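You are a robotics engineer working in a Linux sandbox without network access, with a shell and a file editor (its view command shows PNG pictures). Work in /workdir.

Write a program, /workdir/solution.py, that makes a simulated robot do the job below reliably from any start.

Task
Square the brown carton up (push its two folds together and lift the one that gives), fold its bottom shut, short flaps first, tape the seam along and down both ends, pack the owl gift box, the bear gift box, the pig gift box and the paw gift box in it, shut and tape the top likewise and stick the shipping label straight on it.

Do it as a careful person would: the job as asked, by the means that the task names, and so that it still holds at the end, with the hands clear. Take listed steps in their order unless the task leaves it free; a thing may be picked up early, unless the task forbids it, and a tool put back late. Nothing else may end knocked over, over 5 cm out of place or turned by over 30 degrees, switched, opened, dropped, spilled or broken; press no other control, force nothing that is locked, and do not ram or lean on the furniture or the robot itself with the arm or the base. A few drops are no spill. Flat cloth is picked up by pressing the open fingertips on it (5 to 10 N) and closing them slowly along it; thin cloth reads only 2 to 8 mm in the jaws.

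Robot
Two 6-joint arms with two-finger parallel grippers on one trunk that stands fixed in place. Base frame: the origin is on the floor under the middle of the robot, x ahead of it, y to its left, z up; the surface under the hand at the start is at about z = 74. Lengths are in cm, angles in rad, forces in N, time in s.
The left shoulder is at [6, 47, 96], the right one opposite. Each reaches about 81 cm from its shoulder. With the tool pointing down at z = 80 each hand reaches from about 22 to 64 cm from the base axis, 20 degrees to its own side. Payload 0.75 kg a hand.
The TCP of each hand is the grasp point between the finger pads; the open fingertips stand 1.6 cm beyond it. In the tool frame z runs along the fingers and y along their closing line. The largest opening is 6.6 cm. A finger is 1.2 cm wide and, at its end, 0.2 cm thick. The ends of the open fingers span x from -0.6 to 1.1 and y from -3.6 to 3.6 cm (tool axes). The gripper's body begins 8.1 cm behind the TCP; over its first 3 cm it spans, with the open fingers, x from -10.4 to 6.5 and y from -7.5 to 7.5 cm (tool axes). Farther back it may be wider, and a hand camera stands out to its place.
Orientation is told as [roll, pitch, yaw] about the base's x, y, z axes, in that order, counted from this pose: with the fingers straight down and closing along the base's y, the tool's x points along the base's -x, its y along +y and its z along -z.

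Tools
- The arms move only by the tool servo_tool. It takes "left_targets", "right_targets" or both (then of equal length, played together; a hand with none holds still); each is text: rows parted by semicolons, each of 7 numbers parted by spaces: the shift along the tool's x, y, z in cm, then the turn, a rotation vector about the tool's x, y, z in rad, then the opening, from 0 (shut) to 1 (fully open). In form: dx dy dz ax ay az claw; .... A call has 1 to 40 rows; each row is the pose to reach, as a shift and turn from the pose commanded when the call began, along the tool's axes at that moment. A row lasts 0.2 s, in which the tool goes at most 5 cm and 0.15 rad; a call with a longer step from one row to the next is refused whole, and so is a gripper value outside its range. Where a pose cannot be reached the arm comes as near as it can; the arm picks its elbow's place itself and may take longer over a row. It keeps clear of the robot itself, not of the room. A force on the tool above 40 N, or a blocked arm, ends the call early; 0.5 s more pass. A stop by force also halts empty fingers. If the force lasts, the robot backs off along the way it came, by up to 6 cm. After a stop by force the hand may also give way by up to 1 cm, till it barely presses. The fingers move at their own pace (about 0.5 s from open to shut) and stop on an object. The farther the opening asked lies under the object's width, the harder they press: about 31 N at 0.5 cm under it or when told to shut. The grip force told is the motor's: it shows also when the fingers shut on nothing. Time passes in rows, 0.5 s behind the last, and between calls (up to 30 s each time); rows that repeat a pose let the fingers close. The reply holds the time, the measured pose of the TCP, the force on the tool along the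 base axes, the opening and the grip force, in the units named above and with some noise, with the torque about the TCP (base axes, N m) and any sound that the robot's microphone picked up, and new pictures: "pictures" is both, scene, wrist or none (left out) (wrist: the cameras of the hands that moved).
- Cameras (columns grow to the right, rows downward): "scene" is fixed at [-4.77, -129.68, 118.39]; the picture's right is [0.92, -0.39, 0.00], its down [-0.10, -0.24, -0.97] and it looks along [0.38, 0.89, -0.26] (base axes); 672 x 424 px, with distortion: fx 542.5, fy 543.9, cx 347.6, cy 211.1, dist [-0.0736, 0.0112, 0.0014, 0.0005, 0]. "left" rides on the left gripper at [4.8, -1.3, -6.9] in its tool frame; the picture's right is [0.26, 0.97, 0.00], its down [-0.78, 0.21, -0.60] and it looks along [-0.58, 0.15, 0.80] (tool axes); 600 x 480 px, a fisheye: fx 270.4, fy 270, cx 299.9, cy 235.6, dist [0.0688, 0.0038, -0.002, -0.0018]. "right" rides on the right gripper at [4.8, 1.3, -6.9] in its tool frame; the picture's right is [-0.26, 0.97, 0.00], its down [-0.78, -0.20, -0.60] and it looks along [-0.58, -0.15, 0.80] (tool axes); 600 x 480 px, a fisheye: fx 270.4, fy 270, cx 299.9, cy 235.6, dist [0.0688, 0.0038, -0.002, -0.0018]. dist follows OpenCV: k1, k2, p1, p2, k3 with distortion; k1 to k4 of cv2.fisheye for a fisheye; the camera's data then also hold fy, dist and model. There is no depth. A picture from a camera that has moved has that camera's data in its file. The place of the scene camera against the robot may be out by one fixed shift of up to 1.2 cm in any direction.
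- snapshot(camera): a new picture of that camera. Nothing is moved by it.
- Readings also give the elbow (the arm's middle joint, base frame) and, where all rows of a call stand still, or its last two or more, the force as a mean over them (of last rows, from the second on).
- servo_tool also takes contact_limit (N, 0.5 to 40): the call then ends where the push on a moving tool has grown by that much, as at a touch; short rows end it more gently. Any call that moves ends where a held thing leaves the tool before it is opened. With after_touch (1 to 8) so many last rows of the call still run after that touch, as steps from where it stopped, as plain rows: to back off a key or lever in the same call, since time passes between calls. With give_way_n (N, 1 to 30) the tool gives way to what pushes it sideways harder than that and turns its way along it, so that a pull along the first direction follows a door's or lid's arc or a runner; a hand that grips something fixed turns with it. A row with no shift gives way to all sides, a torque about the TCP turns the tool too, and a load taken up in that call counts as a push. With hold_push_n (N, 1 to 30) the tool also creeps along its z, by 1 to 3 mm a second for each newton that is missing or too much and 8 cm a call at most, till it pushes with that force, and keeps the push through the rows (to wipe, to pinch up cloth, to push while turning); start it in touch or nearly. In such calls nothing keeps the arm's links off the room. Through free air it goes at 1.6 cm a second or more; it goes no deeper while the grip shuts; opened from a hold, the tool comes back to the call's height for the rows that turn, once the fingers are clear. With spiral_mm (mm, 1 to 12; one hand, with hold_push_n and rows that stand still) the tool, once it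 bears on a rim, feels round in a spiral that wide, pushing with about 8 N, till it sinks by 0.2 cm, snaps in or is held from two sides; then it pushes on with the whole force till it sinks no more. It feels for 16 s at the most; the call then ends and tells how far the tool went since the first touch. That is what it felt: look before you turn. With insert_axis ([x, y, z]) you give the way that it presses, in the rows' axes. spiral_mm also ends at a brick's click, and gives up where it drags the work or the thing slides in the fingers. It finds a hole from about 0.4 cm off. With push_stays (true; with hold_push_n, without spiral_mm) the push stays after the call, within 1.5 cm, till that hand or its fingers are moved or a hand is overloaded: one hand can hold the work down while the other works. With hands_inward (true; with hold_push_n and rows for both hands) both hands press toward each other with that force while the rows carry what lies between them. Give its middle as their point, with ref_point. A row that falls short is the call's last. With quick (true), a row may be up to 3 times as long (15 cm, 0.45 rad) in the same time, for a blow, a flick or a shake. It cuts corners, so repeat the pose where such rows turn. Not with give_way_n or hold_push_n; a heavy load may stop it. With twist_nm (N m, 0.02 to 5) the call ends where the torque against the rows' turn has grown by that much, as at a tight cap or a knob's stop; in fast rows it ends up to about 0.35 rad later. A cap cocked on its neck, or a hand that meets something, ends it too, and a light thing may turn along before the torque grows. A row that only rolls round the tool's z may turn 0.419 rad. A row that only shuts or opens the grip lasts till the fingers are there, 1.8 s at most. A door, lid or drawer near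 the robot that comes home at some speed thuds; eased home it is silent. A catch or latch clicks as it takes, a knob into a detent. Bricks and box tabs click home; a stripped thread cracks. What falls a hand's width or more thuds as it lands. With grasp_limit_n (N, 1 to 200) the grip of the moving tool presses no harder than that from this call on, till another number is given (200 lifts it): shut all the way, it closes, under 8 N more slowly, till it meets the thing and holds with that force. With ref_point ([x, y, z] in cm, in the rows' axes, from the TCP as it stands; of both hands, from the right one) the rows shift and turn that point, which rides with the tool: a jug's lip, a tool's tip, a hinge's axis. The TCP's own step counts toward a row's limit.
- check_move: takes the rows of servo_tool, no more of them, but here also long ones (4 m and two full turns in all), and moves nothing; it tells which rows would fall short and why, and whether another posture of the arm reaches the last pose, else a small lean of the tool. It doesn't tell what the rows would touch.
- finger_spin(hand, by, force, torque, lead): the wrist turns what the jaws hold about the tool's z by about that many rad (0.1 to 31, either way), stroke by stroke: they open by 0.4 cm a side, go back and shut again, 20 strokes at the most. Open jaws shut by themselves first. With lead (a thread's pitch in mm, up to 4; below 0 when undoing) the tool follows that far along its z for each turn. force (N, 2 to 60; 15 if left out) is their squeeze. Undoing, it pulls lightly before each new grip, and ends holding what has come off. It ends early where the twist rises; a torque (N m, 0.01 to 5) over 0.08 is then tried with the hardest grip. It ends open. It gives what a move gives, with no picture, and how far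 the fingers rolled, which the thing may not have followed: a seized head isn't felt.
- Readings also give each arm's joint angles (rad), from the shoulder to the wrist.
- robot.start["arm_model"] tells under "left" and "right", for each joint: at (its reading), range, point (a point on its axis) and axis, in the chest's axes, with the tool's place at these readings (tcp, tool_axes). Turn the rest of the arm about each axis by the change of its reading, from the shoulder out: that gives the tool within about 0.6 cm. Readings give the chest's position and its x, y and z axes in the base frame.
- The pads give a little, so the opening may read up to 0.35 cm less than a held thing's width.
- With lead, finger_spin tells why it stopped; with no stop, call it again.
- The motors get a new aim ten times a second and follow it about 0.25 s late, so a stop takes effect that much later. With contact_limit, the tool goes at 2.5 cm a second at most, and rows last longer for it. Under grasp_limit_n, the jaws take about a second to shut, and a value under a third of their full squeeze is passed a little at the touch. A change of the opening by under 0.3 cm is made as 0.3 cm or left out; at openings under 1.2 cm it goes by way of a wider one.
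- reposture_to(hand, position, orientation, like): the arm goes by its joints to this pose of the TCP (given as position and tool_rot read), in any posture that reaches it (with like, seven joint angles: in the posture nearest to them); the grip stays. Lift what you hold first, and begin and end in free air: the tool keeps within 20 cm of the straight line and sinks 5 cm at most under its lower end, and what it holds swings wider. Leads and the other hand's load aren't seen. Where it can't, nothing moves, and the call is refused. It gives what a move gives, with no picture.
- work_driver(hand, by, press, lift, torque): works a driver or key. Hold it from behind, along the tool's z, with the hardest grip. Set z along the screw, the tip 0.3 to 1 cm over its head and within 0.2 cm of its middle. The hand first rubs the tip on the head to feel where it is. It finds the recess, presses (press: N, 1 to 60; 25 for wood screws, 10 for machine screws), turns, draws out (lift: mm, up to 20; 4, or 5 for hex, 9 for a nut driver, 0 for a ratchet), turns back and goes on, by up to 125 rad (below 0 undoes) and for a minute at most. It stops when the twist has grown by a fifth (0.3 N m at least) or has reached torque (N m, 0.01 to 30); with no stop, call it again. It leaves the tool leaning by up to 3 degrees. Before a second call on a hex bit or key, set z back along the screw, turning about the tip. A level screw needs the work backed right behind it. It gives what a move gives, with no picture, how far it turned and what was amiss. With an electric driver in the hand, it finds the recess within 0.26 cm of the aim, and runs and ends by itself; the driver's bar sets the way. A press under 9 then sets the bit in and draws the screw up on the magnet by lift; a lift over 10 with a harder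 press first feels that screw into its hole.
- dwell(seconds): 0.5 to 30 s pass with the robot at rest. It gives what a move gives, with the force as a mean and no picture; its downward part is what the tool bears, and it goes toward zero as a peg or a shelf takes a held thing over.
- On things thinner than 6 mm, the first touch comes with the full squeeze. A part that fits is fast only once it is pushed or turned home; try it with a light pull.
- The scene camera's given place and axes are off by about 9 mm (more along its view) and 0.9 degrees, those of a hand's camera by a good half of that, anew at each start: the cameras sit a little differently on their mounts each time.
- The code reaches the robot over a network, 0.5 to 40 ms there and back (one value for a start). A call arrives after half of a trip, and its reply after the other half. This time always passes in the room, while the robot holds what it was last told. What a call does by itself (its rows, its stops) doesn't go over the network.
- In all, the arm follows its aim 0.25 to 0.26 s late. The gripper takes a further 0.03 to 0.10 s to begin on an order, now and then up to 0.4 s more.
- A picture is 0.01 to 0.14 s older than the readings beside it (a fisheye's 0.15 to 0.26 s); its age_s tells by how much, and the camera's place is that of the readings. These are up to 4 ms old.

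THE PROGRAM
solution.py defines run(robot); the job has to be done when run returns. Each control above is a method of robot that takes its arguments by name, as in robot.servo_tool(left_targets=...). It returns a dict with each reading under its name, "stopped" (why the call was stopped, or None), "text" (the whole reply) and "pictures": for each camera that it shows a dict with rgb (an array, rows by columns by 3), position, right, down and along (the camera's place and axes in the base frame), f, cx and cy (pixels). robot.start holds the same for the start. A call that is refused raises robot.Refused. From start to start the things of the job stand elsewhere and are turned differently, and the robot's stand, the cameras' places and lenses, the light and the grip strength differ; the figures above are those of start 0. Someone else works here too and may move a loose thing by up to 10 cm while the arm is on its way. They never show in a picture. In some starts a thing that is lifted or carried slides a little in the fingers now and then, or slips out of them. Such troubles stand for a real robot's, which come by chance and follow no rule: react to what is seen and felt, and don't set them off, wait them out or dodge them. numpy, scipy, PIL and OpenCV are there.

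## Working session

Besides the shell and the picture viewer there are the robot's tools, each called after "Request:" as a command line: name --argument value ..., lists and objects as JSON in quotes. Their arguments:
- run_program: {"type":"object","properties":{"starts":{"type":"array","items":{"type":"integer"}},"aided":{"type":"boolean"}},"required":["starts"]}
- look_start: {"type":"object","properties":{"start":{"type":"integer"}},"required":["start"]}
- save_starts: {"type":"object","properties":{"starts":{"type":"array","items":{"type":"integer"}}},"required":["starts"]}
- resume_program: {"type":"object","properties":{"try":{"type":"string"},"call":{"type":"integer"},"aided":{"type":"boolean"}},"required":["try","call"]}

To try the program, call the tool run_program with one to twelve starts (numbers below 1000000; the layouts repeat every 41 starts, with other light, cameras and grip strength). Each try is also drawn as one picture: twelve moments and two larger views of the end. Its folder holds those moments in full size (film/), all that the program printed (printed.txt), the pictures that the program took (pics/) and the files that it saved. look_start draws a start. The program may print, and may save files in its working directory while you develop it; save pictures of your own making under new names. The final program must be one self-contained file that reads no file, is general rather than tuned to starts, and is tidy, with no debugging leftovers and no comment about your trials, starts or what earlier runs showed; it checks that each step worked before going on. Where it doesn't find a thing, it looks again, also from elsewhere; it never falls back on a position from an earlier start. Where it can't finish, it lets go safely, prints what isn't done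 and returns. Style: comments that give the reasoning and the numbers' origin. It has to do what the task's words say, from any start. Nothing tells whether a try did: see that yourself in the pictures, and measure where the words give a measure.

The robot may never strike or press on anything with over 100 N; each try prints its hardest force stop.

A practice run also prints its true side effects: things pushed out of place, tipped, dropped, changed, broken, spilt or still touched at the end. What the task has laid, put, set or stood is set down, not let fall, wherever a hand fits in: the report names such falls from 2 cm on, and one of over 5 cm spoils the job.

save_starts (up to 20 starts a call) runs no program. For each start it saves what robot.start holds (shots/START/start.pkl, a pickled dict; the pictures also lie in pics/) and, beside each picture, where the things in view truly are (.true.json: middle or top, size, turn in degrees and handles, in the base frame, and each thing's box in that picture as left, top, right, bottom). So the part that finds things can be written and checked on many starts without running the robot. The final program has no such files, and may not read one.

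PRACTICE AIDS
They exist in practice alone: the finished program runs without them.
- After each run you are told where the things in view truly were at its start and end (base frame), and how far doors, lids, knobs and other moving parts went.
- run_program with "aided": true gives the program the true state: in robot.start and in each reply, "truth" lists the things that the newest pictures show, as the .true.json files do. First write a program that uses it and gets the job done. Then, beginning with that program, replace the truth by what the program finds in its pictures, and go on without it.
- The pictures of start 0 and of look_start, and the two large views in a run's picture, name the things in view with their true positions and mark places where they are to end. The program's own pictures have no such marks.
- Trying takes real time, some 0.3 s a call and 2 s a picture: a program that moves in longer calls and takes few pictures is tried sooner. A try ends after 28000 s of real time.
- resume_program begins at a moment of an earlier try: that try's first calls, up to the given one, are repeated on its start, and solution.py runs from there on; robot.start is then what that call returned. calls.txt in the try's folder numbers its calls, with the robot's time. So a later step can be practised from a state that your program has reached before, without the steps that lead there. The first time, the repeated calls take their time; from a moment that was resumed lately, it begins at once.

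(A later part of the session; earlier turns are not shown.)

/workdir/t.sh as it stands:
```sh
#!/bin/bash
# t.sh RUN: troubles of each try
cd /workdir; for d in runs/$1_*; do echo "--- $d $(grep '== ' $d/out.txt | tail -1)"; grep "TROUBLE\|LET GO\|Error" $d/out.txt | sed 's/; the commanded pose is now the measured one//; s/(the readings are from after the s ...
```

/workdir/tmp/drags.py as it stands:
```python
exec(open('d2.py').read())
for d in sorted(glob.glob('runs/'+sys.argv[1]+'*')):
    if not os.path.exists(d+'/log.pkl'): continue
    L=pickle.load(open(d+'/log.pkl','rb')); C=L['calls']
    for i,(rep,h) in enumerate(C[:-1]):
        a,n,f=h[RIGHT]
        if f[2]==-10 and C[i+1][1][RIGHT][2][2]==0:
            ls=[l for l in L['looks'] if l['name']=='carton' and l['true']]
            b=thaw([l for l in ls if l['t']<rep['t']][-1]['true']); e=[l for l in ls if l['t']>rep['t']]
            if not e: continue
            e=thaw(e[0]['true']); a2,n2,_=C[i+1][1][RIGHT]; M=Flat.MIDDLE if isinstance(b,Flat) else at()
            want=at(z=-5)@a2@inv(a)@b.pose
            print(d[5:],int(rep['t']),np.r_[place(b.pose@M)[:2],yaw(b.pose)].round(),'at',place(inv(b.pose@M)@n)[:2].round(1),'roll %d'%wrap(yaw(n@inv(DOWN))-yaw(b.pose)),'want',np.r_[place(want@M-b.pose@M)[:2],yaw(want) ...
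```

Request:
run_program --starts '[52,59,46,44,47,58,77,80]' --aided true

```text
start 52: the program ran to its end; ended at 1966 s after 932 calls; force stops 0; side effects: none; picture: runs/095_start52/film.png
truly, at the start (base frame, cm): brown carton middle [38.7, -21.7, 74.2], turned -66.0 degrees; owl gift box middle [39.7, 21.0, 76.1], turned -83.0 degrees; brown carton inside top [34.7, -23.5, 82.3], turned -66.0 degrees; bear gift box middle [30.7, 11.9, 75.6], turned -129.0 degrees; pig gift box middle [34.7, 31.2, 75.7], turned -66.0 degrees; paw gift box middle [34.1, 1.0, 75.4], turned -74.0 degrees; shipping label middle [43.2, 4.0, 81.5], turned -84.0 degrees; brown carton left wall middle [37.5, -18.9, 74.8], turned to 2.0 degrees (shut 90.0, open 0.0); brown carton left bottom flap middle [29.5, -22.5, 74.8], turned to 0.0 degrees (shut 90.0, open 0.0); label feeder middle [45.7, 4.3, 77.7], turned -84.0 degrees; brown carton front bottom flap middle [30.4, -25.4, 74.2], turned to 0.0 degrees (shut 90.0, open 0.0); brown carton left top flap middle [45.5, -15.3, 74.8], turned to 0.0 degrees (shut 90.0, open 0.0); brown carton front top flap middle [47.1, -17.9, 74.2], turned to 0.0 degrees (shut 90.0, open 0.0); brown carton back wall middle [45.3, -36.3, 75.1], turned to 178.0 degrees (shut 90.0, open 0.0); brown carton back bottom flap middle [36.9, -40.0, 75.1], turned to 0.0 degrees (shut 90.0, open 0.0); brown carton back top flap middle [53.6, -32.5, 75.1], turned to 0.0 degrees (shut 90.0, open 0.0)
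truly, at the end (base frame, cm): brown carton middle [28.5, -19.8, 79.2], turned 135.0 degrees; shipping label middle [36.7, -10.9, 84.4], turned -133.0 degrees; brown carton front top flap middle [31.4, -16.9, 84.3], turned to 90.7 degrees (shut 90.0, open 0.0); brown carton left top flap middle [39.4, -18.9, 83.4], turned to 97.7 degrees (shut 90.0, open 0.0); little owl middle [31.5, 51.0, 75.9], turned -90.0 degrees; brown carton left wall middle [42.2, -21.8, 79.2], turned to 89.9 degrees (shut 90.0, open 0.0); picket fence middle [39.5, 52.5, 75.9], turned -90.0 degrees; brown carton back top flap middle [37.2, -11.0, 84.3], turned to 90.8 degrees (shut 90.0, open 0.0); brown carton right top flap middle [29.2, -8.9, 83.4], turned to 97.9 degrees (shut 90.0, open 0.0); picket fence middle [47.0, 51.0, 75.9], turned -90.0 degrees; brown carton back wall middle [40.0, -8.1, 79.2], turned to 90.1 degrees (shut 90.0, open 0.0); brown carton right wall middle [26.3, -6.1, 79.2], turned to 89.9 degrees (shut 90.0, open 0.0); red tape gun middle [52.3, -56.8, 76.9], turned -6.0 degrees
truly, parts that move: brown carton left wall turns from 90 (shut) to 0 (open) degrees: 2 at the start, 2 to 135 on the way, 89.9 at the end; brown carton left bottom flap turns from 90 (shut) to 0 (open) degrees: 0 at the start, 0 to 157.2 on the way, 92.5 at the end; brown carton front bottom flap turns from 90 (shut) to 0 (open) degrees: 0 at the start, -43.4 to 91.1 on the way, 90.3 at the end; brown carton left top flap turns from 90 (shut) to 0 (open) degrees: 0 at the start, -42.8 to 155.3 on the way, 97.7 at the end; brown carton front top flap turns from 90 (shut) to 0 (open) degrees: 0 at the start, -75.6 to 90.8 on the way, 90.7 at the end; brown carton back wall turns from 90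 (shut) to 0 (open) degrees: 178 at the start, 45 to 178 on the way, 90.1 at the end; brown carton back bottom flap turns from 90 (shut) to 0 (open) degrees: 0 at the start, -35.4 to 91.1 on the way, 90.3 at the end; brown carton back top flap turns from 90 (shut) to 0 (open) degrees: 0 at the start, -76.4 to 90.8 on the way, 90.8 at the end
Could not square the carton up: there is no room for the hands at the carton
Could not square the carton up: there is no room for the hands at the carton
Could not pack the pig gift box: the pig box is not in its place
Done.

start 59: the program ran to its end; ended at 701 s after 304 calls; force stops 0; side effects: pk gun is still touched; picture: runs/095_start59/film.png
truly, at the start (base frame, cm): brown carton middle [46.5, -13.0, 74.2], turned -90.0 degrees; owl gift box middle [49.5, 10.6, 76.1], turned 104.0 degrees; brown carton inside top [42.0, -13.0, 82.3], turned -90.0 degrees; bear gift box middle [48.0, 21.0, 75.6], turned -149.0 degrees; pig gift box middle [36.9, 7.4, 75.7], turned -16.0 degrees; paw gift box middle [38.5, 27.8, 75.4], turned -40.0 degrees; shipping label middle [58.5, 11.5, 81.5], turned -90.0 degrees; brown carton left bottom flap middle [37.8, -10.0, 74.8], turned to 0.0 degrees (shut 90.0, open 0.0); brown carton front bottom flap middle [37.4, -13.0, 74.2], turned to 0.0 degrees (shut 90.0, open 0.0); brown carton left wall middle [46.5, -10.0, 74.8], turned to 2.0 degrees (shut 90.0, open 0.0); brown carton back bottom flap middle [37.4, -29.0, 75.1], turned to 0.0 degrees (shut 90.0, open 0.0); brown carton back wall middle [46.5, -29.0, 75.1], turned to 178.0 degrees (shut 90.0, open 0.0); brown carton left top flap middle [55.2, -10.0, 74.8], turned to 0.0 degrees (shut 90.0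, open 0.0); brown carton front top flap middle [55.6, -13.0, 74.2], turned to 0.0 degrees (shut 90.0, open 0.0); brown carton right bottom flap middle [37.7, -32.0, 74.5], turned to -0.0 degrees (shut 90.0, open 0.0); brown carton right wall middle [46.5, -32.0, 74.5], turned to 2.0 degrees (shut 90.0, open 0.0)
truly, at the end (base frame, cm): brown carton middle [43.2, -6.7, 87.1], turned 136.0 degrees; owl gift box middle [48.1, 30.8, 76.1], turned 139.0 degrees; brown carton inside top [37.5, -12.6, 91.6], turned 136.0 degrees; bear gift box middle [54.4, 42.3, 75.6], turned -140.0 degrees; paw gift box middle [42.0, 36.1, 75.4], turned -40.0 degrees; shipping label middle [58.5, 11.5, 81.5], turned -90.0 degrees; red tape gun middle [58.3, -56.9, 88.5], turned 57.0 degrees; brown carton front bottom flap middle [40.4, -9.6, 92.2], turned to 90.5 degrees (shut 90.0, open 0.0); brown carton right bottom flap middle [32.5, -7.6, 91.6], turned to 93.5 degrees (shut 90.0, open 0.0); brown carton back bottom flap middle [34.7, -15.6, 92.2], turned to 90.5 degrees (shut 90.0, open 0.0); brown carton left bottom flap middle [42.6, -17.6, 91.6], turned to 93.6 degrees (shut 90.0, open 0.0); brown carton right wall middle [29.5, -4.8, 87.1], turned to 90.4 degrees (shut 90.0, open 0.0); brown carton left wall middle [45.6, -20.4, 87.1], turned to 90.4 degrees (shut 90.0, open 0.0); brown carton back wall middle [31.9, -18.5, 87.1], turned to 89.6 degrees (shut 90.0, open 0.0); brown carton front top flap middle [43.1, -6.8, 78.0], turned to 1.7 degrees (shut 90.0, open 0.0); brown carton right top flap middle [29.5, -4.8, 78.4], turned to -0.0 degrees (shut 90.0, open 0.0)
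truly, parts that move: brown carton left bottom flap turns from 90 (shut) to 0 (open) degrees: 0 at the start, 0 to 151.3 on the way, 93.6 at the end; brown carton front bottom flap turns from 90 (shut) to 0 (open) degrees: 0 at the start, -43.5 to 90.5 on the way, 90.5 at the end; brown carton left wall turns from 90 (shut) to 0 (open) degrees: 2 at the start, 2 to 135 on the way, 90.4 at the end; brown carton back bottom flap turns from 90 (shut) to 0 (open) degrees: 0 at the start, -33.6 to 90.5 on the way, 90.5 at the end; brown carton back wall turns from 90 (shut) to 0 (open) degrees: 178 at the start, 45 to 178 on the way, 89.6 at the end; brown carton left top flap turns from 90 (shut) to 0 (open) degrees: 0 at the start, 0 to 0 on the way, -0 at the end; brown carton front top flap turns from 90 (shut) to 0 (open) degrees: 0 at the start, -0.7 to 1.7 on the way, 1.7 at the end; brown carton right bottom flap turns from 90 (shut) to 0 (open) degrees: -0 at the start, -0 to 151.2 on the way, 93.5 at the end
Could not tape the bottom: right hand out of reach, approached as far as the arm can
Not done: tape the bottom; turn it over; open its top; pack the owl gift box; pack the pig gift box; pack the paw gift box; pack the bear gift box; fold the short top flaps; fold the long top flaps; tape the top; take the label; lay the label on; press the label down

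start 46: the program ran to its end; ended at 1470 s after 675 calls; force stops 0; side effects: none; picture: runs/095_start46/film.png
truly, at the start (base frame, cm): owl gift box middle [47.6, 19.4, 76.1], turned -109.0 degrees; brown carton inside top [45.5, -11.5, 82.3], turned -124.0 degrees; bear gift box middle [35.6, 23.8, 75.6], turned 82.0 degrees; pig gift box middle [39.8, 8.0, 75.7], turned 44.0 degrees; paw gift box middle [29.6, 0.4, 75.4], turned 175.0 degrees; shipping label middle [57.2, 7.9, 81.5], turned -96.0 degrees; brown carton back bottom flap middle [32.7, -22.2, 75.1], turned to 0.0 degrees (shut 90.0, open 0.0); brown carton front bottom flap middle [41.6, -8.9, 74.2], turned to 0.0 degrees (shut 90.0, open 0.0); brown carton right bottom flap middle [31.4, -24.9, 74.5], turned to -0.0 degrees (shut 90.0, open 0.0); brown carton left bottom flap middle [43.6, -6.6, 74.8], turned to 0.0 degrees (shut 90.0, open 0.0); brown carton back wall middle [40.3, -27.3, 75.1], turned to 178.0 degrees (shut 90.0, open 0.0); brown carton right wall middle [38.6, -29.8, 74.5], turned to 2.0 degrees (shut 90.0, open 0.0); brown carton left wall middle [50.9, -11.5, 74.8], turned to 2.0 degrees (shut 90.0, open 0.0); brown carton back top flap middle [47.9, -32.4, 75.1], turned to 0.0 degrees (shut 90.0, open 0.0); brown carton right top flap middle [45.9, -34.7, 74.5], turned to -0.0 degrees (shut 90.0, open 0.0); brown carton front top flap middle [56.8, -19.1, 74.2], turned to 0.0 degrees (shut 90.0, open 0.0)
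truly, at the end (base frame, cm): brown carton middle [31.8, -14.4, 79.2], turned 144.0 degrees; shipping label middle [38.3, -4.8, 84.5], turned -126.0 degrees; little owl middle [31.5, 51.0, 75.9], turned -90.0 degrees; brown carton front top flap middle [34.2, -11.1, 84.3], turned to 90.4 degrees (shut 90.0, open 0.0); picket fence middle [39.5, 52.5, 75.9], turned -90.0 degrees; brown carton left top flap middle [42.1, -11.8, 83.5], turned to 96.1 degrees (shut 90.0, open 0.0); red tape gun middle [44.0, -53.5, 76.9], turned 20.0 degrees; picket fence middle [47.0, 51.0, 75.9], turned -90.0 degrees; brown carton left wall middle [45.4, -14.1, 79.2], turned to 87.8 degrees (shut 90.0, open 0.0); brown carton back top flap middle [38.5, -4.0, 84.3], turned to 90.5 degrees (shut 90.0, open 0.0); brown carton right top flap middle [30.6, -3.3, 83.4], turned to 96.8 degrees (shut 90.0, open 0.0)
truly, parts that move: brown carton back bottom flap turns from 90 (shut) to 0 (open) degrees: 0 at the start, -36.3 to 90.5 on the way, 90.1 at the end; brown carton front bottom flap turns from 90 (shut) to 0 (open) degrees: 0 at the start, -46.2 to 90.4 on the way, 90 at the end; brown carton right bottom flap turns from 90 (shut) to 0 (open) degrees: -0 at the start, -0 to 150.8 on the way, 89.7 at the end; brown carton left bottom flap turns from 90 (shut) to 0 (open) degrees: 0 at the start, 0 to 151.3 on the way, 89.7 at the end; brown carton back wall turns from 90 (shut) to 0 (open) degrees: 178 at the start, 45 to 178 on the way, 92.2 at the end; brown carton right wall turns from 90 (shut) to 0 (open) degrees: 2 at the start, 2 to 135 on the way, 87.8 at the end; brown carton left wall turns from 90 (shut) to 0 (open) degrees: 2 at the start, 2 to 135 on the way, 87.8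 at the end; brown carton back top flap turns from 90 (shut) to 0 (open) degrees: 0 at the start, -76.3 to 90.5 on the way, 90.5 at the end
Done.

start 44: the program ran to its end; ended at 933 s after 431 calls; force stops 0; side effects: none; picture: runs/095_start44/film.png
truly, at the start (base frame, cm): brown carton middle [40.9, -13.5, 74.2], turned -101.0 degrees; owl gift box middle [32.9, 21.6, 76.1], turned -75.0 degrees; brown carton inside top [36.6, -12.7, 82.3], turned -101.0 degrees; bear gift box middle [44.7, 23.4, 75.6], turned -155.0 degrees; pig gift box middle [41.6, 9.2, 75.7], turned 67.0 degrees; paw gift box middle [30.1, 8.1, 75.4], turned -163.0 degrees; shipping label middle [60.6, 5.4, 81.5], turned -90.0 degrees; brown carton left bottom flap middle [32.9, -8.9, 74.8], turned to 0.0 degrees (shut 90.0, open 0.0); brown carton front bottom flap middle [32.0, -11.8, 74.2], turned to 0.0 degrees (shut 90.0, open 0.0); brown carton back bottom flap middle [29.0, -27.5, 75.1], turned to 0.0 degrees (shut 90.0, open 0.0); brown carton left wall middle [41.5, -10.6, 74.8], turned to 2.0 degrees (shut 90.0, open 0.0); brown carton back wall middle [37.9, -29.2, 75.1], turned to 178.0 degrees (shut 90.0, open 0.0); brown carton left top flap middle [50.1, -12.2, 74.8], turned to 0.0 degrees (shut 90.0, open 0.0); brown carton front top flap middle [49.9, -15.3, 74.2], turned to 0.0 degrees (shut 90.0, open 0.0); brown carton back top flap middle [46.9, -31.0, 75.1], turned to 0.0 degrees (shut 90.0, open 0.0); label feeder middle [63.2, 5.3, 77.7], turned -90.0 degrees
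truly, at the end (base frame, cm): brown carton middle [45.5, -3.4, 87.1], turned 136.0 degrees; owl gift box middle [41.5, 36.6, 76.1], turned -80.0 degrees; brown carton inside top [39.8, -9.2, 91.6], turned 136.0 degrees; bear gift box middle [55.4, 20.7, 75.6], turned 80.0 degrees; pig gift box middle [57.2, 30.5, 75.7], turned 60.0 degrees; paw gift box middle [57.1, 42.6, 75.4], turned -99.0 degrees; shipping label middle [60.6, 5.4, 81.5], turned -90.0 degrees; brown carton back bottom flap middle [36.4, -11.7, 92.2], turned to 90.3 degrees (shut 90.0, open 0.0); brown carton back wall middle [33.6, -14.6, 87.1], turned to 92.4 degrees (shut 90.0, open 0.0); brown carton left bottom flap middle [44.7, -13.9, 91.7], turned to 91.9 degrees (shut 90.0, open 0.0); little owl middle [31.5, 51.0, 75.9], turned -90.0 degrees; brown carton left wall middle [47.5, -16.8, 87.1], turned to 87.6 degrees (shut 90.0, open 0.0); picket fence middle [39.5, 52.5, 75.9], turned -90.0 degrees; brown carton front bottom flap middle [42.6, -6.3, 92.2], turned to 90.3 degrees (shut 90.0, open 0.0); brown carton right bottom flap middle [34.3, -4.1, 91.7], turned to 91.9 degrees (shut 90.0, open 0.0); brown carton back top flap middle [33.6, -14.6, 78.0], turned to -0.4 degrees (shut 90.0, open 0.0)
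truly, parts that move: brown carton left bottom flap turns from 90 (shut) to 0 (open) degrees: 0 at the start, 0 to 151.6 on the way, 91.9 at the end; brown carton front bottom flap turns from 90 (shut) to 0 (open) degrees: 0 at the start, -44.1 to 90.4 on the way, 90.3 at the end; brown carton back bottom flap turns from 90 (shut) to 0 (open) degrees: 0 at the start, -32.2 to 90.4 on the way, 90.3 at the end; brown carton left wall turns from 90 (shut) to 0 (open) degrees: 2 at the start, 2 to 135 on the way, 87.6 at the end; brown carton back wall turns from 90 (shut) to 0 (open) degrees: 178 at the start, 45 to 178 on the way, 92.4 at the end; brown carton left top flap turns from 90 (shut) to 0 (open) degrees: 0 at the start, 0 to 0 on the way, 0 at the end; brown carton front top flap turns from 90 (shut) to 0 (open) degrees: 0 at the start, -0.4 to 1.6 on the way, 0.9 at the end; brown carton back top flap turns from 90 (shut) to 0 (open) degrees: 0 at the start, -1.3 to 2.2 on the way, -0.4 at the end
Could not tape the bottom: stopped in row 5 (right hand): the held thing left the tool; the commanded pose is now the measured one
Could not tape the bottom: a pose is out of the right arm's reach
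Could not tape the bottom: a pose is out of the right arm's reach
Could not tape the bottom: the tape has not stuck all along
Not done: tape the bottom; turn it over; open its top; pack the owl gift box; pack the pig gift box; pack the paw gift box; pack the bear gift box; fold the short top flaps; fold the long top flaps; tape the top; take the label; lay the label on; press the label down

start 47: the program ran to its end; ended at 1536 s after 685 calls; force stops 0; side effects: none; picture: runs/095_start47/film.png
truly, at the start (base frame, cm): brown carton middle [45.6, -7.8, 74.2], turned -72.0 degrees; owl gift box middle [44.1, 33.7, 76.1], turned 160.0 degrees; brown carton inside top [41.3, -9.2, 82.3], turned -72.0 degrees; bear gift box middle [37.2, 18.2, 75.6], turned -119.0 degrees; pig gift box middle [52.2, 16.1, 75.7], turned 73.0 degrees; paw gift box middle [45.3, 23.8, 75.4], turned 89.0 degrees; shipping label middle [56.4, 29.9, 81.5], turned -111.0 degrees; brown carton left bottom flap middle [36.3, -7.7, 74.8], turned to 0.0 degrees (shut 90.0, open 0.0); label feeder middle [58.9, 28.9, 77.7], turned -111.0 degrees; brown carton front bottom flap middle [36.9, -10.6, 74.2], turned to 0.0 degrees (shut 90.0, open 0.0); brown carton left wall middle [44.6, -4.9, 74.8], turned to 2.0 degrees (shut 90.0, open 0.0); brown carton back bottom flap middle [41.9, -25.8, 75.1], turned to 0.0 degrees (shut 90.0, open 0.0); brown carton back wall middle [50.6, -22.9, 75.1], turned to 178.0 degrees (shut 90.0, open 0.0); brown carton left top flap middle [52.9, -2.1, 74.8], turned to 0.0 degrees (shut 90.0, open 0.0); brown carton right bottom flap middle [43.2, -28.5, 74.5], turned to -0.0 degrees (shut 90.0, open 0.0); brown carton front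 top flap middle [54.2, -4.9, 74.2], turned to 0.0 degrees (shut 90.0, open 0.0)
truly, at the end (base frame, cm): brown carton middle [32.7, -19.4, 79.2], turned 136.0 degrees; shipping label middle [35.8, -16.1, 84.5], turned -135.0 degrees; brown carton front top flap middle [35.5, -16.5, 84.3], turned to 90.7 degrees (shut 90.0, open 0.0); brown carton left top flap middle [43.6, -18.6, 83.5], turned to 96.2 degrees (shut 90.0, open 0.0); brown carton left wall middle [46.5, -21.4, 79.2], turned to 90.3 degrees (shut 90.0, open 0.0); brown carton back top flap middle [41.4, -10.7, 84.3], turned to 90.6 degrees (shut 90.0, open 0.0); brown carton right top flap middle [33.3, -8.7, 83.4], turned to 97.6 degrees (shut 90.0, open 0.0); little owl middle [36.5, 61.0, 75.9], turned -90.0 degrees; label feeder middle [58.9, 28.9, 77.7], turned -111.0 degrees; picket fence middle [44.5, 62.5, 75.9], turned -90.0 degrees; brown carton right wall middle [30.5, -5.8, 79.2], turned to 90.3 degrees (shut 90.0, open 0.0); brown carton back wall middle [44.2, -7.8, 79.2], turned to 89.7 degrees (shut 90.0, open 0.0); red tape gun middle [59.3, -42.9, 76.9], turned 32.0 degrees; picket fence middle [52.0, 61.0, 75.9], turned -90.0 degrees
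truly, parts that move: brown carton left bottom flap turns from 90 (shut) to 0 (open) degrees: 0 at the start, -0.2 to 151.5 on the way, 89.7 at the end; brown carton front bottom flap turns from 90 (shut) to 0 (open) degrees: 0 at the start, -41.3 to 90.5 on the way, 90.2 at the end; brown carton left wall turns from 90 (shut) to 0 (open) degrees: 2 at the start, 2 to 135 on the way, 90.3 at the end; brown carton back bottom flap turns from 90 (shut) to 0 (open) degrees: 0 at the start, -34.6 to 90.6 on the way, 90.2 at the end; brown carton back wall turns from 90 (shut) to 0 (open) degrees: 178 at the start, 45 to 178 on the way, 89.7 at the end; brown carton left top flap turns from 90 (shut) to 0 (open) degrees: 0 at the start, -45.2 to 157.1 on the way, 96.2 at the end; brown carton right bottom flap turns from 90 (shut) to 0 (open) degrees: -0 at the start, -0 to 152 on the way, 89.8 at the end; brown carton front top flap turns from 90 (shut) to 0 (open) degrees: 0 at the start, -79.5 to 90.8 on the way, 90.7 at the end
Could not square the carton up: the carton does not open
Done.

start 58: the program ran to its end; ended at 483 s after 250 calls; force stops 0; side effects: none; picture: runs/095_start58/film.png
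truly, at the start (base frame, cm): owl gift box middle [34.2, 18.6, 76.1], turned -57.0 degrees; brown carton inside top [47.2, -17.2, 82.3], turned -130.0 degrees; bear gift box middle [38.6, 2.5, 75.6], turned 79.0 degrees; pig gift box middle [28.9, -9.7, 75.7], turned -159.0 degrees; paw gift box middle [28.8, -1.4, 75.4], turned -179.0 degrees; shipping label middle [48.6, 7.0, 81.5], turned -109.0 degrees; brown carton back bottom flap middle [33.4, -26.4, 75.1], turned to 0.0 degrees (shut 90.0, open 0.0); brown carton right bottom flap middle [31.7, -29.0, 74.5], turned to -0.0 degrees (shut 90.0, open 0.0); brown carton front bottom flap middle [43.7, -14.2, 74.2], turned to 0.0 degrees (shut 90.0, open 0.0); label feeder middle [51.1, 6.2, 77.7], turned -109.0 degrees; brown carton left bottom flap middle [45.9, -12.1, 74.8], turned to 0.0 degrees (shut 90.0, open 0.0); brown carton back wall middle [40.4, -32.3, 75.1], turned to 178.0 degrees (shut 90.0, open 0.0); brown carton left wall middle [52.6, -17.8, 74.8], turned to 2.0 degrees (shut 90.0, open 0.0); brown carton back top flap middle [47.4, -38.2, 75.1], turned to 0.0 degrees (shut 90.0, open 0.0); brown carton front top flap middle [57.6, -26.0, 74.2], turned to 0.0 degrees (shut 90.0, open 0.0); brown carton left top flap middle [59.3, -23.4, 74.8], turned to 0.0 degrees (shut 90.0, open 0.0)
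truly, at the end (base frame, cm): brown carton middle [33.9, -10.2, 74.2], turned -132.0 degrees; owl gift box middle [56.1, 26.5, 76.1], turned -80.0 degrees; brown carton inside top [30.6, -7.2, 82.3], turned -132.0 degrees; bear gift box middle [32.3, 24.3, 75.6], turned 80.0 degrees; pig gift box middle [46.3, 22.6, 75.7], turned -159.0 degrees; paw gift box middle [40.2, 32.5, 75.4], turned -170.0 degrees; shipping label middle [48.6, 7.0, 81.5], turned -109.0 degrees; brown carton back top flap middle [29.9, -28.2, 75.1], turned to 0.0 degrees (shut 90.0, open 0.0); brown carton back wall middle [23.1, -22.1, 75.1], turned to 178.0 degrees (shut 90.0, open 0.0); red tape gun middle [45.3, -58.7, 76.9], turned 17.0 degrees; brown carton front top flap middle [40.6, -16.4, 74.2], turned to 0.1 degrees (shut 90.0, open 0.0); brown carton right bottom flap middle [14.6, -18.4, 74.5], turned to -0.0 degrees (shut 90.0, open 0.0); brown carton back bottom flap middle [16.4, -15.9, 75.1], turned to 0.0 degrees (shut 90.0, open 0.0); brown carton left top flap middle [42.4, -13.9, 74.8], turned to 0.0 degrees (shut 90.0, open 0.0); brown carton left wall middle [35.9, -8.0, 74.8], turned to 2.0 degrees (shut 90.0, open 0.0)
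truly, parts that move: brown carton back bottom flap turns from 90 (shut) to 0 (open) degrees: 0 at the start, 0 to 0 on the way, 0 at the end; brown carton right bottom flap turns from 90 (shut) to 0 (open) degrees: -0 at the start, -0 to -0 on the way, -0 at the end; brown carton front bottom flap turns from 90 (shut) to 0 (open) degrees: 0 at the start, 0 to 0 on the way, 0 at the end; brown carton left bottom flap turns from 90 (shut) to 0 (open) degrees: 0 at the start, 0 to 0 on the way, 0 at the end; brown carton back wall turns from 90 (shut) to 0 (open) degrees: 178 at the start, 178 to 178 on the way, 178 at the end; brown carton left wall turns from 90 (shut) to 0 (open) degrees: 2 at the start, 2 to 2 on the way, 2 at the end; brown carton back top flap turns from 90 (shut) to 0 (open) degrees: 0 at the start, 0 to 0 on the way, 0 at the end; brown carton front top flap turns from 90 (shut) to 0 (open) degrees: 0 at the start, 0 to 0.1 on the way, 0.1 at the end
Could not make room: stopped in row 7 (left hand): the held thing left the tool; the commanded pose is now the measured one
Could not make room: stopped in row 8 (left hand): the held thing left the tool; the commanded pose is now the measured one
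Could not square the carton up: there is no room for the hands at the carton
Could not square the carton up: there is no room for the hands at the carton
Could not square the carton up: there is no room for the hands at the carton
Could not square the carton up: there is no room for the hands at the carton
Not done: square the carton up; stand it up; fold the short bottom flaps; fold the long bottom flaps; tape the bottom; turn it over; open its top; pack the owl gift box; pack the pig gift box; pack the paw gift box; pack the bear gift box; fold the short top flaps; fold the long top flaps; tape the top; take the label; lay the label on; press the label down

start 77: the program ran to its end; ended at 1565 s after 709 calls; force stops 1, the hardest at 40 N; side effects: none; picture: runs/095_start77/film.png
truly, at the start (base frame, cm): brown carton middle [45.8, -19.2, 74.2], turned -81.0 degrees; owl gift box middle [41.9, 21.1, 76.1], turned -122.0 degrees; brown carton inside top [41.4, -19.9, 82.3], turned -81.0 degrees; bear gift box middle [29.7, 4.5, 75.6], turned 104.0 degrees; pig gift box middle [38.3, 2.5, 75.7], turned -168.0 degrees; paw gift box middle [29.8, 22.0, 75.4], turned 48.0 degrees; shipping label middle [51.8, 2.5, 81.5], turned -98.0 degrees; brown carton back bottom flap middle [39.2, -36.4, 75.1], turned to 0.0 degrees (shut 90.0, open 0.0); brown carton front bottom flap middle [36.7, -20.6, 74.2], turned to 0.0 degrees (shut 90.0, open 0.0); brown carton left bottom flap middle [36.7, -17.6, 74.8], turned to 0.0 degrees (shut 90.0, open 0.0); brown carton back wall middle [48.3, -35.0, 75.1], turned to 178.0 degrees (shut 90.0, open 0.0); brown carton right bottom flap middle [40.1, -39.3, 74.5], turned to -0.0 degrees (shut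 90.0, open 0.0); brown carton left wall middle [45.3, -16.2, 74.8], turned to 2.0 degrees (shut 90.0, open 0.0); brown carton back top flap middle [57.3, -33.6, 75.1], turned to 0.0 degrees (shut 90.0, open 0.0); brown carton left top flap middle [53.9, -14.9, 74.8], turned to 0.0 degrees (shut 90.0, open 0.0); brown carton front top flap middle [54.8, -17.8, 74.2], turned to 0.0 degrees (shut 90.0, open 0.0)
truly, at the end (base frame, cm): brown carton middle [31.8, -16.0, 79.2], turned 143.0 degrees; brown carton inside top [36.7, -9.4, 74.8], turned 143.0 degrees; shipping label middle [34.6, -12.2, 84.5], turned -128.0 degrees; little owl middle [31.5, 46.0, 75.9], turned -90.0 degrees; brown carton front top flap middle [34.3, -12.7, 84.3], turned to 90.4 degrees (shut 90.0, open 0.0); picket fence middle [39.5, 47.5, 75.9], turned -90.0 degrees; brown carton left top flap middle [42.1, -13.6, 83.5], turned to 95.6 degrees (shut 90.0, open 0.0); brown carton left wall middle [45.4, -15.9, 79.2], turned to 87.6 degrees (shut 90.0, open 0.0); red tape gun middle [46.2, -57.4, 76.9], turned 37.0 degrees; brown carton back top flap middle [38.6, -5.7, 84.3], turned to 90.4 degrees (shut 90.0, open 0.0); brown carton right top flap middle [30.8, -4.8, 83.5], turned to 95.8 degrees (shut 90.0, open 0.0); cottage roof middle [51.0, 60.5, 78.3], turned -90.0 degrees
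truly, parts that move: brown carton back bottom flap turns from 90 (shut) to 0 (open) degrees: 0 at the start, -37.4 to 90.4 on the way, 90 at the end; brown carton front bottom flap turns from 90 (shut) to 0 (open) degrees: 0 at the start, -53.2 to 90.3 on the way, 90 at the end; brown carton left bottom flap turns from 90 (shut) to 0 (open) degrees: 0 at the start, 0 to 150.6 on the way, 89.7 at the end; brown carton back wall turns from 90 (shut) to 0 (open) degrees: 178 at the start, 45 to 178 on the way, 92.4 at the end; brown carton right bottom flap turns from 90 (shut) to 0 (open) degrees: -0 at the start, -0 to 152.5 on the way, 89.7 at the end; brown carton left wall turns from 90 (shut) to 0 (open) degrees: 2 at the start, 2 to 135 on the way, 87.6 at the end; brown carton back top flap turns from 90 (shut) to 0 (open) degrees: 0 at the start, -78.2 to 90.5 on the way, 90.4 at the end; brown carton left top flap turns from 90 (shut) to 0 (open) degrees: 0 at the start, -44.5 to 156.8 on the way, 95.6 at the end
Could not square the carton up: stopped in row 20 (right hand): the force on the tool passed its limit at 40 N (the readings are from after the stop); the commanded pose is now the measured one
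Done.

start 80: the program ran to its end; ended at 1530 s after 695 calls; force stops 0; side effects: none; picture: runs/095_start80/film.png
truly, at the start (base frame, cm): brown carton middle [42.9, -5.1, 74.2], turned -94.0 degrees; owl gift box middle [40.4, 34.2, 76.1], turned -168.0 degrees; brown carton inside top [38.5, -4.8, 82.3], turned -94.0 degrees; bear gift box middle [26.9, 42.2, 75.6], turned 137.0 degrees; pig gift box middle [35.4, 16.5, 75.7], turned 41.0 degrees; paw gift box middle [24.4, 5.3, 75.4], turned 46.0 degrees; shipping label middle [50.6, 19.5, 81.5], turned -85.0 degrees; brown carton front bottom flap middle [33.8, -4.5, 74.2], turned to 0.0 degrees (shut 90.0, open 0.0); brown carton left bottom flap middle [34.4, -1.5, 74.8], turned to 0.0 degrees (shut 90.0, open 0.0); brown carton back bottom flap middle [32.8, -20.5, 75.1], turned to 0.0 degrees (shut 90.0, open 0.0); brown carton left wall middle [43.1, -2.1, 74.8], turned to 2.0 degrees (shut 90.0, open 0.0); brown carton back wall middle [41.9, -21.1, 75.1], turned to 178.0 degrees (shut 90.0, open 0.0); brown carton right bottom flap middle [32.9, -23.5, 74.5], turned to -0.0 degrees (shut 90.0, open 0.0); label feeder middle [53.2, 19.7, 77.7], turned -85.0 degrees; brown carton right wall middle [41.7, -24.1, 74.5], turned to 2.0 degrees (shut 90.0, open 0.0); brown carton left top flap middle [51.9, -2.7, 74.8], turned to 0.0 degrees (shut 90.0, open 0.0)
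truly, at the end (base frame, cm): brown carton middle [31.1, -14.3, 79.2], turned 145.0 degrees; shipping label middle [37.3, -4.4, 84.5], turned -126.0 degrees; red tape gun middle [42.5, -38.0, 76.9], turned -8.0 degrees; brown carton front top flap middle [33.4, -11.0, 84.3], turned to 90.4 degrees (shut 90.0, open 0.0); brown carton left top flap middle [41.4, -11.6, 83.5], turned to 96.1 degrees (shut 90.0, open 0.0); brown carton left wall middle [44.8, -13.8, 79.2], turned to 88.0 degrees (shut 90.0, open 0.0); label feeder middle [53.2, 19.8, 77.7], turned -85.0 degrees; brown carton back top flap middle [37.7, -3.9, 84.3], turned to 90.5 degrees (shut 90.0, open 0.0); brown carton right top flap middle [29.8, -3.3, 83.4], turned to 96.6 degrees (shut 90.0, open 0.0); little owl middle [26.5, 66.0, 75.9], turned -90.0 degrees; picket fence middle [34.5, 67.5, 75.9], turned -90.0 degrees; picket fence middle [42.0, 66.0, 75.9], turned -90.0 degrees
truly, parts that move: brown carton front bottom flap turns from 90 (shut) to 0 (open) degrees: 0 at the start, -42 to 90.4 on the way, 90 at the end; brown carton left bottom flap turns from 90 (shut) to 0 (open) degrees: 0 at the start, 0 to 149.8 on the way, 89.7 at the end; brown carton back bottom flap turns from 90 (shut) to 0 (open) degrees: 0 at the start, -36.2 to 90.4 on the way, 90 at the end; brown carton left wall turns from 90 (shut) to 0 (open) degrees: 2 at the start, 2 to 135 on the way, 88 at the end; brown carton back wall turns from 90 (shut) to 0 (open) degrees: 178 at the start, 45 to 178 on the way, 92 at the end; brown carton right bottom flap turns from 90 (shut) to 0 (open) degrees: -0 at the start, -0 to 151.1 on the way, 89.7 at the end; brown carton right wall turns from 90 (shut) to 0 (open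) degrees: 2 at the start, 2 to 135 on the way, 88 at the end; brown carton left top flap turns from 90 (shut) to 0 (open) degrees: 0 at the start, -46.2 to 157.4 on the way, 96.1 at the end
Could not make room: the pig box is not under the hand
Done.
```

```bash
cd /workdir; ./t.sh 095; tail -4 tmp/dry.txt
```

```text
--- runs/095_start44   750 == 7 tape the bottom
  593 stopped in row 5 (right hand) the held thing left the tool < tape take_gun move send
  634 a pose is out of the right arm's reach < tape travel route
  717 a pose is out of the right arm's reach < tape travel route
  893 the tape has not stuck all along < tape
--- runs/095_start46  1414 == 19 press the label down
--- runs/095_start47  1485 == 19 press the label down
  289 the carton does not open < square_up
--- runs/095_start52  1924 == 19 press the label down
  438 there is no room for the hands at the carton < square_up raise_walls approach approach reach
  526 there is no room for the hands at the carton < square_up raise_walls approach approach reach
 1362 the pig box is not in its place < pack
--- runs/095_start58   454 == 3 square the carton up
  218 stopped in row 7 (left hand) the held thing left the tool < make_room take_gift move send
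  242 stopped in row 8 (left hand) the held thing left the tool < make_room take_gift move send
  395 there is no room for the hands at the carton < square_up raise_walls approach approach reach
  404 there is no room for the hands at the carton < square_up raise_walls approach approach reach
  431 there is no room for the hands at the carton < square_up raise_walls approach approach reach
  457 there is no room for the hands at the carton < square_up raise_walls approach approach reach
--- runs/095_start59   587 == 7 tape the bottom
  677 right hand out of reach, approached as far as the arm can < tape roll move send
  701 LET GO Trouble('stopped in row 5 (right hand) the arm was blocked') < let_go put_gun_back travel glide move send
--- runs/095_start77  1509 == 19 press the label down
  376 stopped in row 20 (right hand) the force on the tool passed its limit at 40 N  < square_up raise_walls move send
--- runs/095_start80  1475 == 19 press the label down
  164 the pig box is not under the hand < make_room take_gift
36l cpu43: square/l -0.6 other
37rF cpu39: 
38l cpu42: 
39l cpu123: 
```

View /workdir/runs/095_start46/film.png

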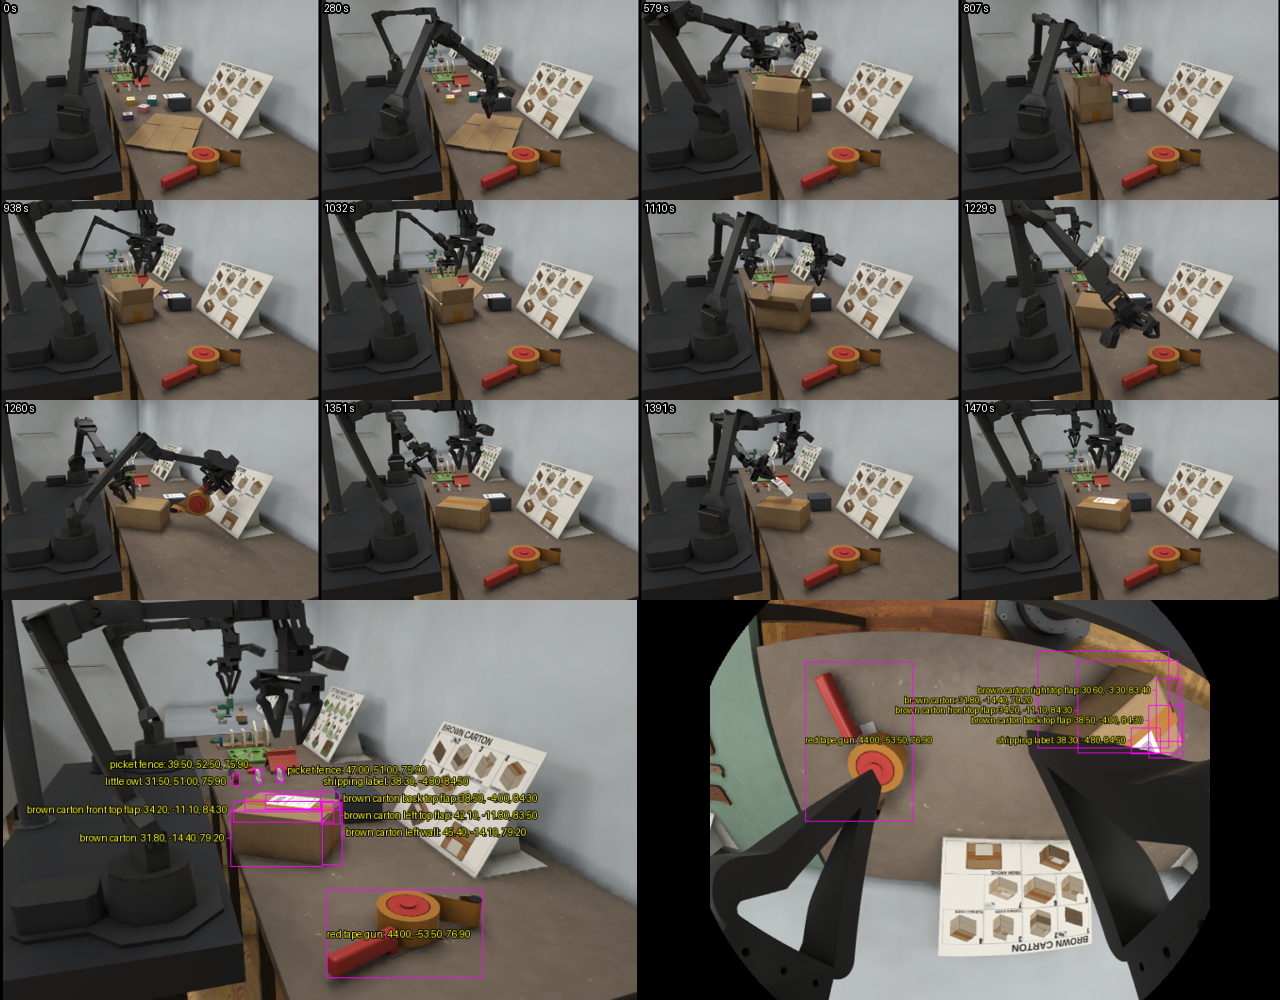

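```bash
cd /workdir && export OMP_NUM_THREADS=1 OPENBLAS_NUM_THREADS=1; sed -n '/== 7 /,$p' runs/095_start44/out.txt | cut -c1-200; echo; sed -n '/== 7 /,$p' runs/095_start59/out.txt | cut -c1-200; python3 tmp/drags.py 095
```

```text
  570 == 7 tape the bottom
  593 STOP stopped in row 5 (right hand): the held thing left the tool; the commanded pose is now the measured one
  593 TROUBLE stopped in row 5 (right hand): the held thing left the tool; the commanded pose is now the measured one < tape:2340 take_gun:2315 move:770 send:738
  603 == 7 tape the bottom
  634 #36 grip gun 0.80 [ -0.3  -0.    0.1  -1.3 -15.2   0.9] roller err [ 0.2 -0.4  0.1]
  634 TROUBLE a pose is out of the right arm's reach < tape:2350 travel:813 route:826
  649 #37 grip gun 0.92 [-0.  -0.   0.1 -0.2  0.   0.2] roller err [ 0.2 -0.3  0.1]
  668 #38 see carton ls 1.03 err [ 0.4 -0.5  0.  -0.3] [ 0 -1  4  0  1] true [ 40.7 -10.4  92.1 137.9] [-2 92 92 53 53]
  668 == 7 tape the bottom
  717 #43 grip gun 0.80 [ -0.2  -0.1  -0.   -0.9 -16.3   0.7] roller err [ 0.1 -0.6 -0.3]
  717 TROUBLE a pose is out of the right arm's reach < tape:2350 travel:813 route:826
  732 #44 grip gun 0.89 [-0.  -0.   0.1  0.2  0.3 -0. ] roller err [ 0.2 -0.4 -0.3]
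  750 #45 see carton ls 1.05 err [ 0.4 -0.4  0.  -0.5] [ 0 -3  2  0  1] true [ 39.7  -9.2  92.1 135.5] [-2 92 92 53 53]
  750 == 7 tape the bottom
  798 #50 grip gun 0.88 [ -0.6   0.    0.3   1.4 -12.7  -0.4] roller err [0.2 0.3 0.3]
  805 #51 grip gun 1.00 [-0.  -0.   0.  -0.1 -1.1  0.8] roller err [ 0.4 -0.5 -0.7]
  846 heard rip, snap, rip
  849 heard snap
  871 #52 grip gun 0.97 [ 0.3 -0.   0.  -0.1 -1.9 -0.9] roller err [ 0.  -0.1 -0.6]
  893   sees_tape False ('left', 1)
  893 TROUBLE the tape has not stuck all along < tape:2374
  900 #55 BAD carton ls 0.89 err [ 0.4 -0.4  0.2 -0.5] [  0  22  -5  13 -29] true [ 39.5  -9.   92.1 135.7] [-2 92 92 90 90]
  933 real 1199 s, 295 calls, 139 pictures

  587 == 7 tape the bottom
  630 #32 grip gun 0.86 [ -0.1  -0.   -0.1   0.8 -15.   -0.5] roller err [0.3 0.5 0. ]
  638 #33 grip gun 1.02 [ 0.1  0.   0.3  0.2  0.3 -0. ] roller err [ 0.  -0.1 -0.5]
  677 TROUBLE right hand out of reach, approached as far as the arm can < tape:2365 roll:2356 move:770 send:738
  692 heard snap
  701 STOP stopped in row 5 (right hand): the arm was blocked; the commanded pose is now the measured one
  701 LET GO Trouble('stopped in row 5 (right hand): the arm was blocked; the commanded pose is now the measured one') < let_go:2506 put_gun_back:2326 travel:819 glide:781 move:770 send:738
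  701 real 885 s, 214 calls, 93 pictures
095_start44 271 [ 39. -21. -11.] at [ 0.2 -0. ] roll 0 want [-3. -3. -0.] got [-2.9 -2.9  0.3]
095_start46 283 [ 45. -21. -34.] at [-0.3 -0.2] roll 1 want [-9.  -3.1  0. ] got [-8.8 -3.3 15.6]
095_start52 337 [ 42. -29.  24.] at [-0.2  0.3] roll -1 want [-9.  -2.9 -0. ] got [-8.2 -2.4 14.1]
095_start52 354 [ 34. -31.  38.] at [ 0.3 12.9] roll -1 want [  1.    0.6 -24. ] got [  3.3   1.7 -13.9]
095_start52 373 [ 37. -30.  24.] at [0.2 0.1] roll -1 want [-3.1 -3.   0. ] got [-2.9 -2.9 11. ]
095_start52 390 [ 34. -33.  35.] at [ 0.1 12.9] roll 0 want [  1.    0.5 -24. ] got [  4.2   2.  -10.1]
095_start52 410 [ 38. -31.  25.] at [ 0.1 -0.1] roll -1 want [-6.1 -2.9  0. ] got [-5.5 -2.6 12.2]
095_start52 428 [ 33. -33.  37.] at [-0.3 13.1] roll -89 want [  1.    0.5 -24. ] got [  3.3   1.6 -13.2]
095_start52 459 [ 36. -32.  24.] at [ 0.  13.2] roll 0 want [  1.1   0.2 -24. ] got [8.3 2.6 8.9]
095_start52 482 [ 45. -29.  33.] at [0.2 0.2] roll 0 want [-9. -3. -0.] got [-8.4 -2.4 11.8]
095_start52 499 [ 36. -31.  45.] at [0.4 0.6] roll -1 want [ 6.   2.9 -0. ] got [ 6.4  3.  -0. ]
095_start52 517 [ 43. -28.  45.] at [ 0.2 13.2] roll 0 want [  0.4   0.4 -12. ] got [ 1.3  1.  -8.7]
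095_start52 554 [ 44. -27.  36.] at [0.1 0.5] roll 0 want [-6. -3. -0.] got [-6.  -3.1  0.2]
095_start52 572 [ 38. -30.  36.] at [ 0.6 12.9] roll -1 want [  1.    0.6 -24. ] got [  2.7   1.5 -16.1]
095_start52 593 [ 41. -29.  20.] at [-0.1  0.3] roll 0 want [-9. -3. -0.] got [-9.  -2.9 -0.2]
095_start52 612 [ 32. -32.  20.] at [-0.  12.9] roll 0 want [  1.2   0.1 -24. ] got [  2.9   0.5 -17.8]
095_start58 352 [ 45. -26. -40.] at [ 0.3 12.5] roll 0 want [-1.3  0.6 24. ] got [-5.4  2.8  0.2]
095_start58 369 [ 40. -23. -40.] at [ 0.6 12.2] roll 0 want [-1.4  0.6 24. ] got [-6.3  3.9 -4.7]
095_start58 385 [ 34. -20. -45.] at [ 0.5 12.4] roll 0 want [-1.3  0.7 24. ] got [-5.2  3.4  2.4]
095_start59 276 [ 46. -21.   0.] at [0.1 0.1] roll 0 want [-9.   0.1  0. ] got [-8.9 -0.2 -0.3]
095_start77 283 [ 47. -27.   9.] at [-0.8  0.3] roll 1 want [-14.9  -3.4   0. ] got [-14.8  -3.7   0. ]
095_start77 304 [ 32. -31.   9.] at [-0.3  0.1] roll -1 want [ 0.2 15.   0. ] got [ 0.7 15.1 -1. ]
095_start77 323 [ 33. -16.   8.] at [0.1 0.1] roll 0 want [ 3. -3.  0.] got [ 3.  -2.8  0. ]
095_start80 262 [ 42. -13.  -4.] at [ 0.3 13.1] roll 0 want [-1.2 -0.1 24. ] got [-3.6 -1.   9.9]
095_start80 285 [ 39. -14.   6.] at [-0.2  0. ] roll 0 want [-3.  9. -0.] got [-2.5  9.2 11. ]
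095_start80 305 [36. -5. 17.] at [-0.1  0. ] roll -1 want [3. 0. 0.] got [ 2.9  0.4 -2. ]
```

```bash
cd /workdir && export OMP_NUM_THREADS=1 OPENBLAS_NUM_THREADS=1; cp -r p p_bak12; sed -n '/^# ---- Taping/,/^def plan_take_gun/p' p/70_plans.py; sed -n '/^def joint_room/,/^$/p' p/20_arm.py; grep -n "JOINT_LOW\|JOINT_HIGH" p/20_arm.py | head -3; sed -n '/    def ranked/,$p' p/30_things.py; sed -n '70,120p' d2.py | grep -A4 "^def \(job_at\|log_of\|look_at\|trace\|looks_sheet\|film\|legs\)" | cut -c1-220
```

```text
# ---- Taping

# The nose-heavy gun may swivel in the fingers until its handle rests against the palm, at about
# 50 degrees. So the hand takes it leaning almost that much.
GUN_HANG = 43


def gun_grip(hang):
    """The hand in the gun's frame: at the front of the handle, which is nearest to its balance,
    and with the camera toward the nose, so that the handle has room to swivel up."""
    return at(4.85) @ pointing(0, hang, 180) @ PAD


def gun_at(x, z, tilt, y=0.0):
    """The gun in the carton's frame, with its roller at x, y, z and its handle `tilt` ahead."""
    return at(x, y, z) @ ry(90 + tilt) @ rx(-90) @ at(*-Gun.ROLLER)


def plan_take_gun(scene, gun):
def joint_room(joints, span):
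    """How far a posture is from its limits, with 4 degrees counted like 1 cm of clearance."""
    return np.minimum(np.minimum(joints - JOINT_LOW, JOINT_HIGH - joints).min(-1) / 4, REACH - span)

12:JOINT_LOW, JOINT_HIGH = vec(-175, -104, 11, -175, 6, -175), vec(175, 70, 178, 175, 126, 175)
55:    return np.minimum(np.minimum(joints - JOINT_LOW, JOINT_HIGH - joints).min(-1) / 4, REACH - span)
    def ranked(self, side, paths, claw, blocks, choices, cost=0.0, load=NOTHING, beside=NOTHING,
               enough=2.0, count=1):
        """The best few of the paths. Each clearance under `enough` adds to an option's cost.

        `beside` are the other arm's balls. Options are looked at in the order of what their
        joints alone cost, until none that is left can be better.
        """
        joints, span = posture(side, paths)
        jumps = np.abs(np.diff(joints, axis=1)).max((1, 2), initial=0) > 120
        slack = np.where(jumps, -9, joint_room(joints, span).min(1))
        floor = np.ravel(cost) + shortfall(slack, enough)
        order, plans = np.argsort(floor), []
        for first in range(0, len(order), 24):
            batch = order[first:first + 24]
            if len(plans) == count and floor[batch[0]] >= plans[-1].cost - 0.3:
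                break
            bulk = arm_bulk(side, joints[batch], claw, load)
            these = [b._replace(pose=b.pose[batch]) if b.pose.ndim == 4 else b for b in blocks]
            gaps = np.column_stack([self.gaps(bulk, these).min(1),
                                    gap_to_itself(bulk, load).min(1),
                                    gap_between(bulk, beside).min(1)])
            costs = floor[batch] + shortfall(gaps, enough).sum(1)
            plans += [Plan(side, paths[i], min(slack[i], gaps[k].min()), costs[k], bulk[k],
                           SimpleNamespace(**{name: v[i, 0] for name, v in vars(choices).items()}))
                      for k, i in enumerate(batch)]
            plans = sorted(plans, key=lambda plan: plan.cost)[:count]
        return plans

    def best(self, *args, **kwargs):
        return self.ranked(*args, **kwargs)[0]


def tightened(plan, room, enough=2.0):
    """The plan with one more clearance taken into account."""
    return plan._replace(room=min(plan.room, room), cost=plan.cost + shortfall(room, enough))


def best_pair(lefts, rights):
    """Of two hands' plans, played together, the pair that goes best. Each arm may be 1 cm from
    where it is read, so they keep 1 cm more from each other than from things."""
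    lowest, best = np.inf, None
    for left, right in sorted(itertools.product(lefts, rights), key=lambda pair: pair[0].cost + pair[1].cost):
        if left.cost + right.cost < lowest - 0.2:
            right = tightened(right, gap_between(left.swept, right.swept).min() - 1)
            if left.cost + right.cost < lowest:
                lowest, best = left.cost + right.cost, (left, right)
    return best


def log_of(r):
    d = rdir(r); L = pickle.load(open(d + '/log.pkl', 'rb'))
    if not os.path.exists(d + '/crc.pkl'):
        pickle.dump({zlib.crc32(np.array(Image.open(f).convert('RGB')).tobytes()): f for f in glob.glob(d + '/pics/*.png')}, open(d + '/crc.pkl', 'wb'))
    F = pickle.load(open(d + '/crc.pkl', 'rb'))
--
def job_at(r, k):
    L = log_of(r); S = L['states'][k]; n = int(rdir(r).split('start')[-1]) % 41
    job = Job(SimpleNamespace(Refused=KeyError, start=shot(min(n, 39))[0])); job.things.update({k: thaw(v) for k, v in S['things'].items()}); job.scene.edge, job.scene.bare = S['map']; job.eyes.mounts, job.eyes.casts = S
    for k, v in S['job'].items(): setattr(job, k, thaw(v))
    for s, h in job.rig.hands.items(): vars(h).update(S['hands'][s])
```

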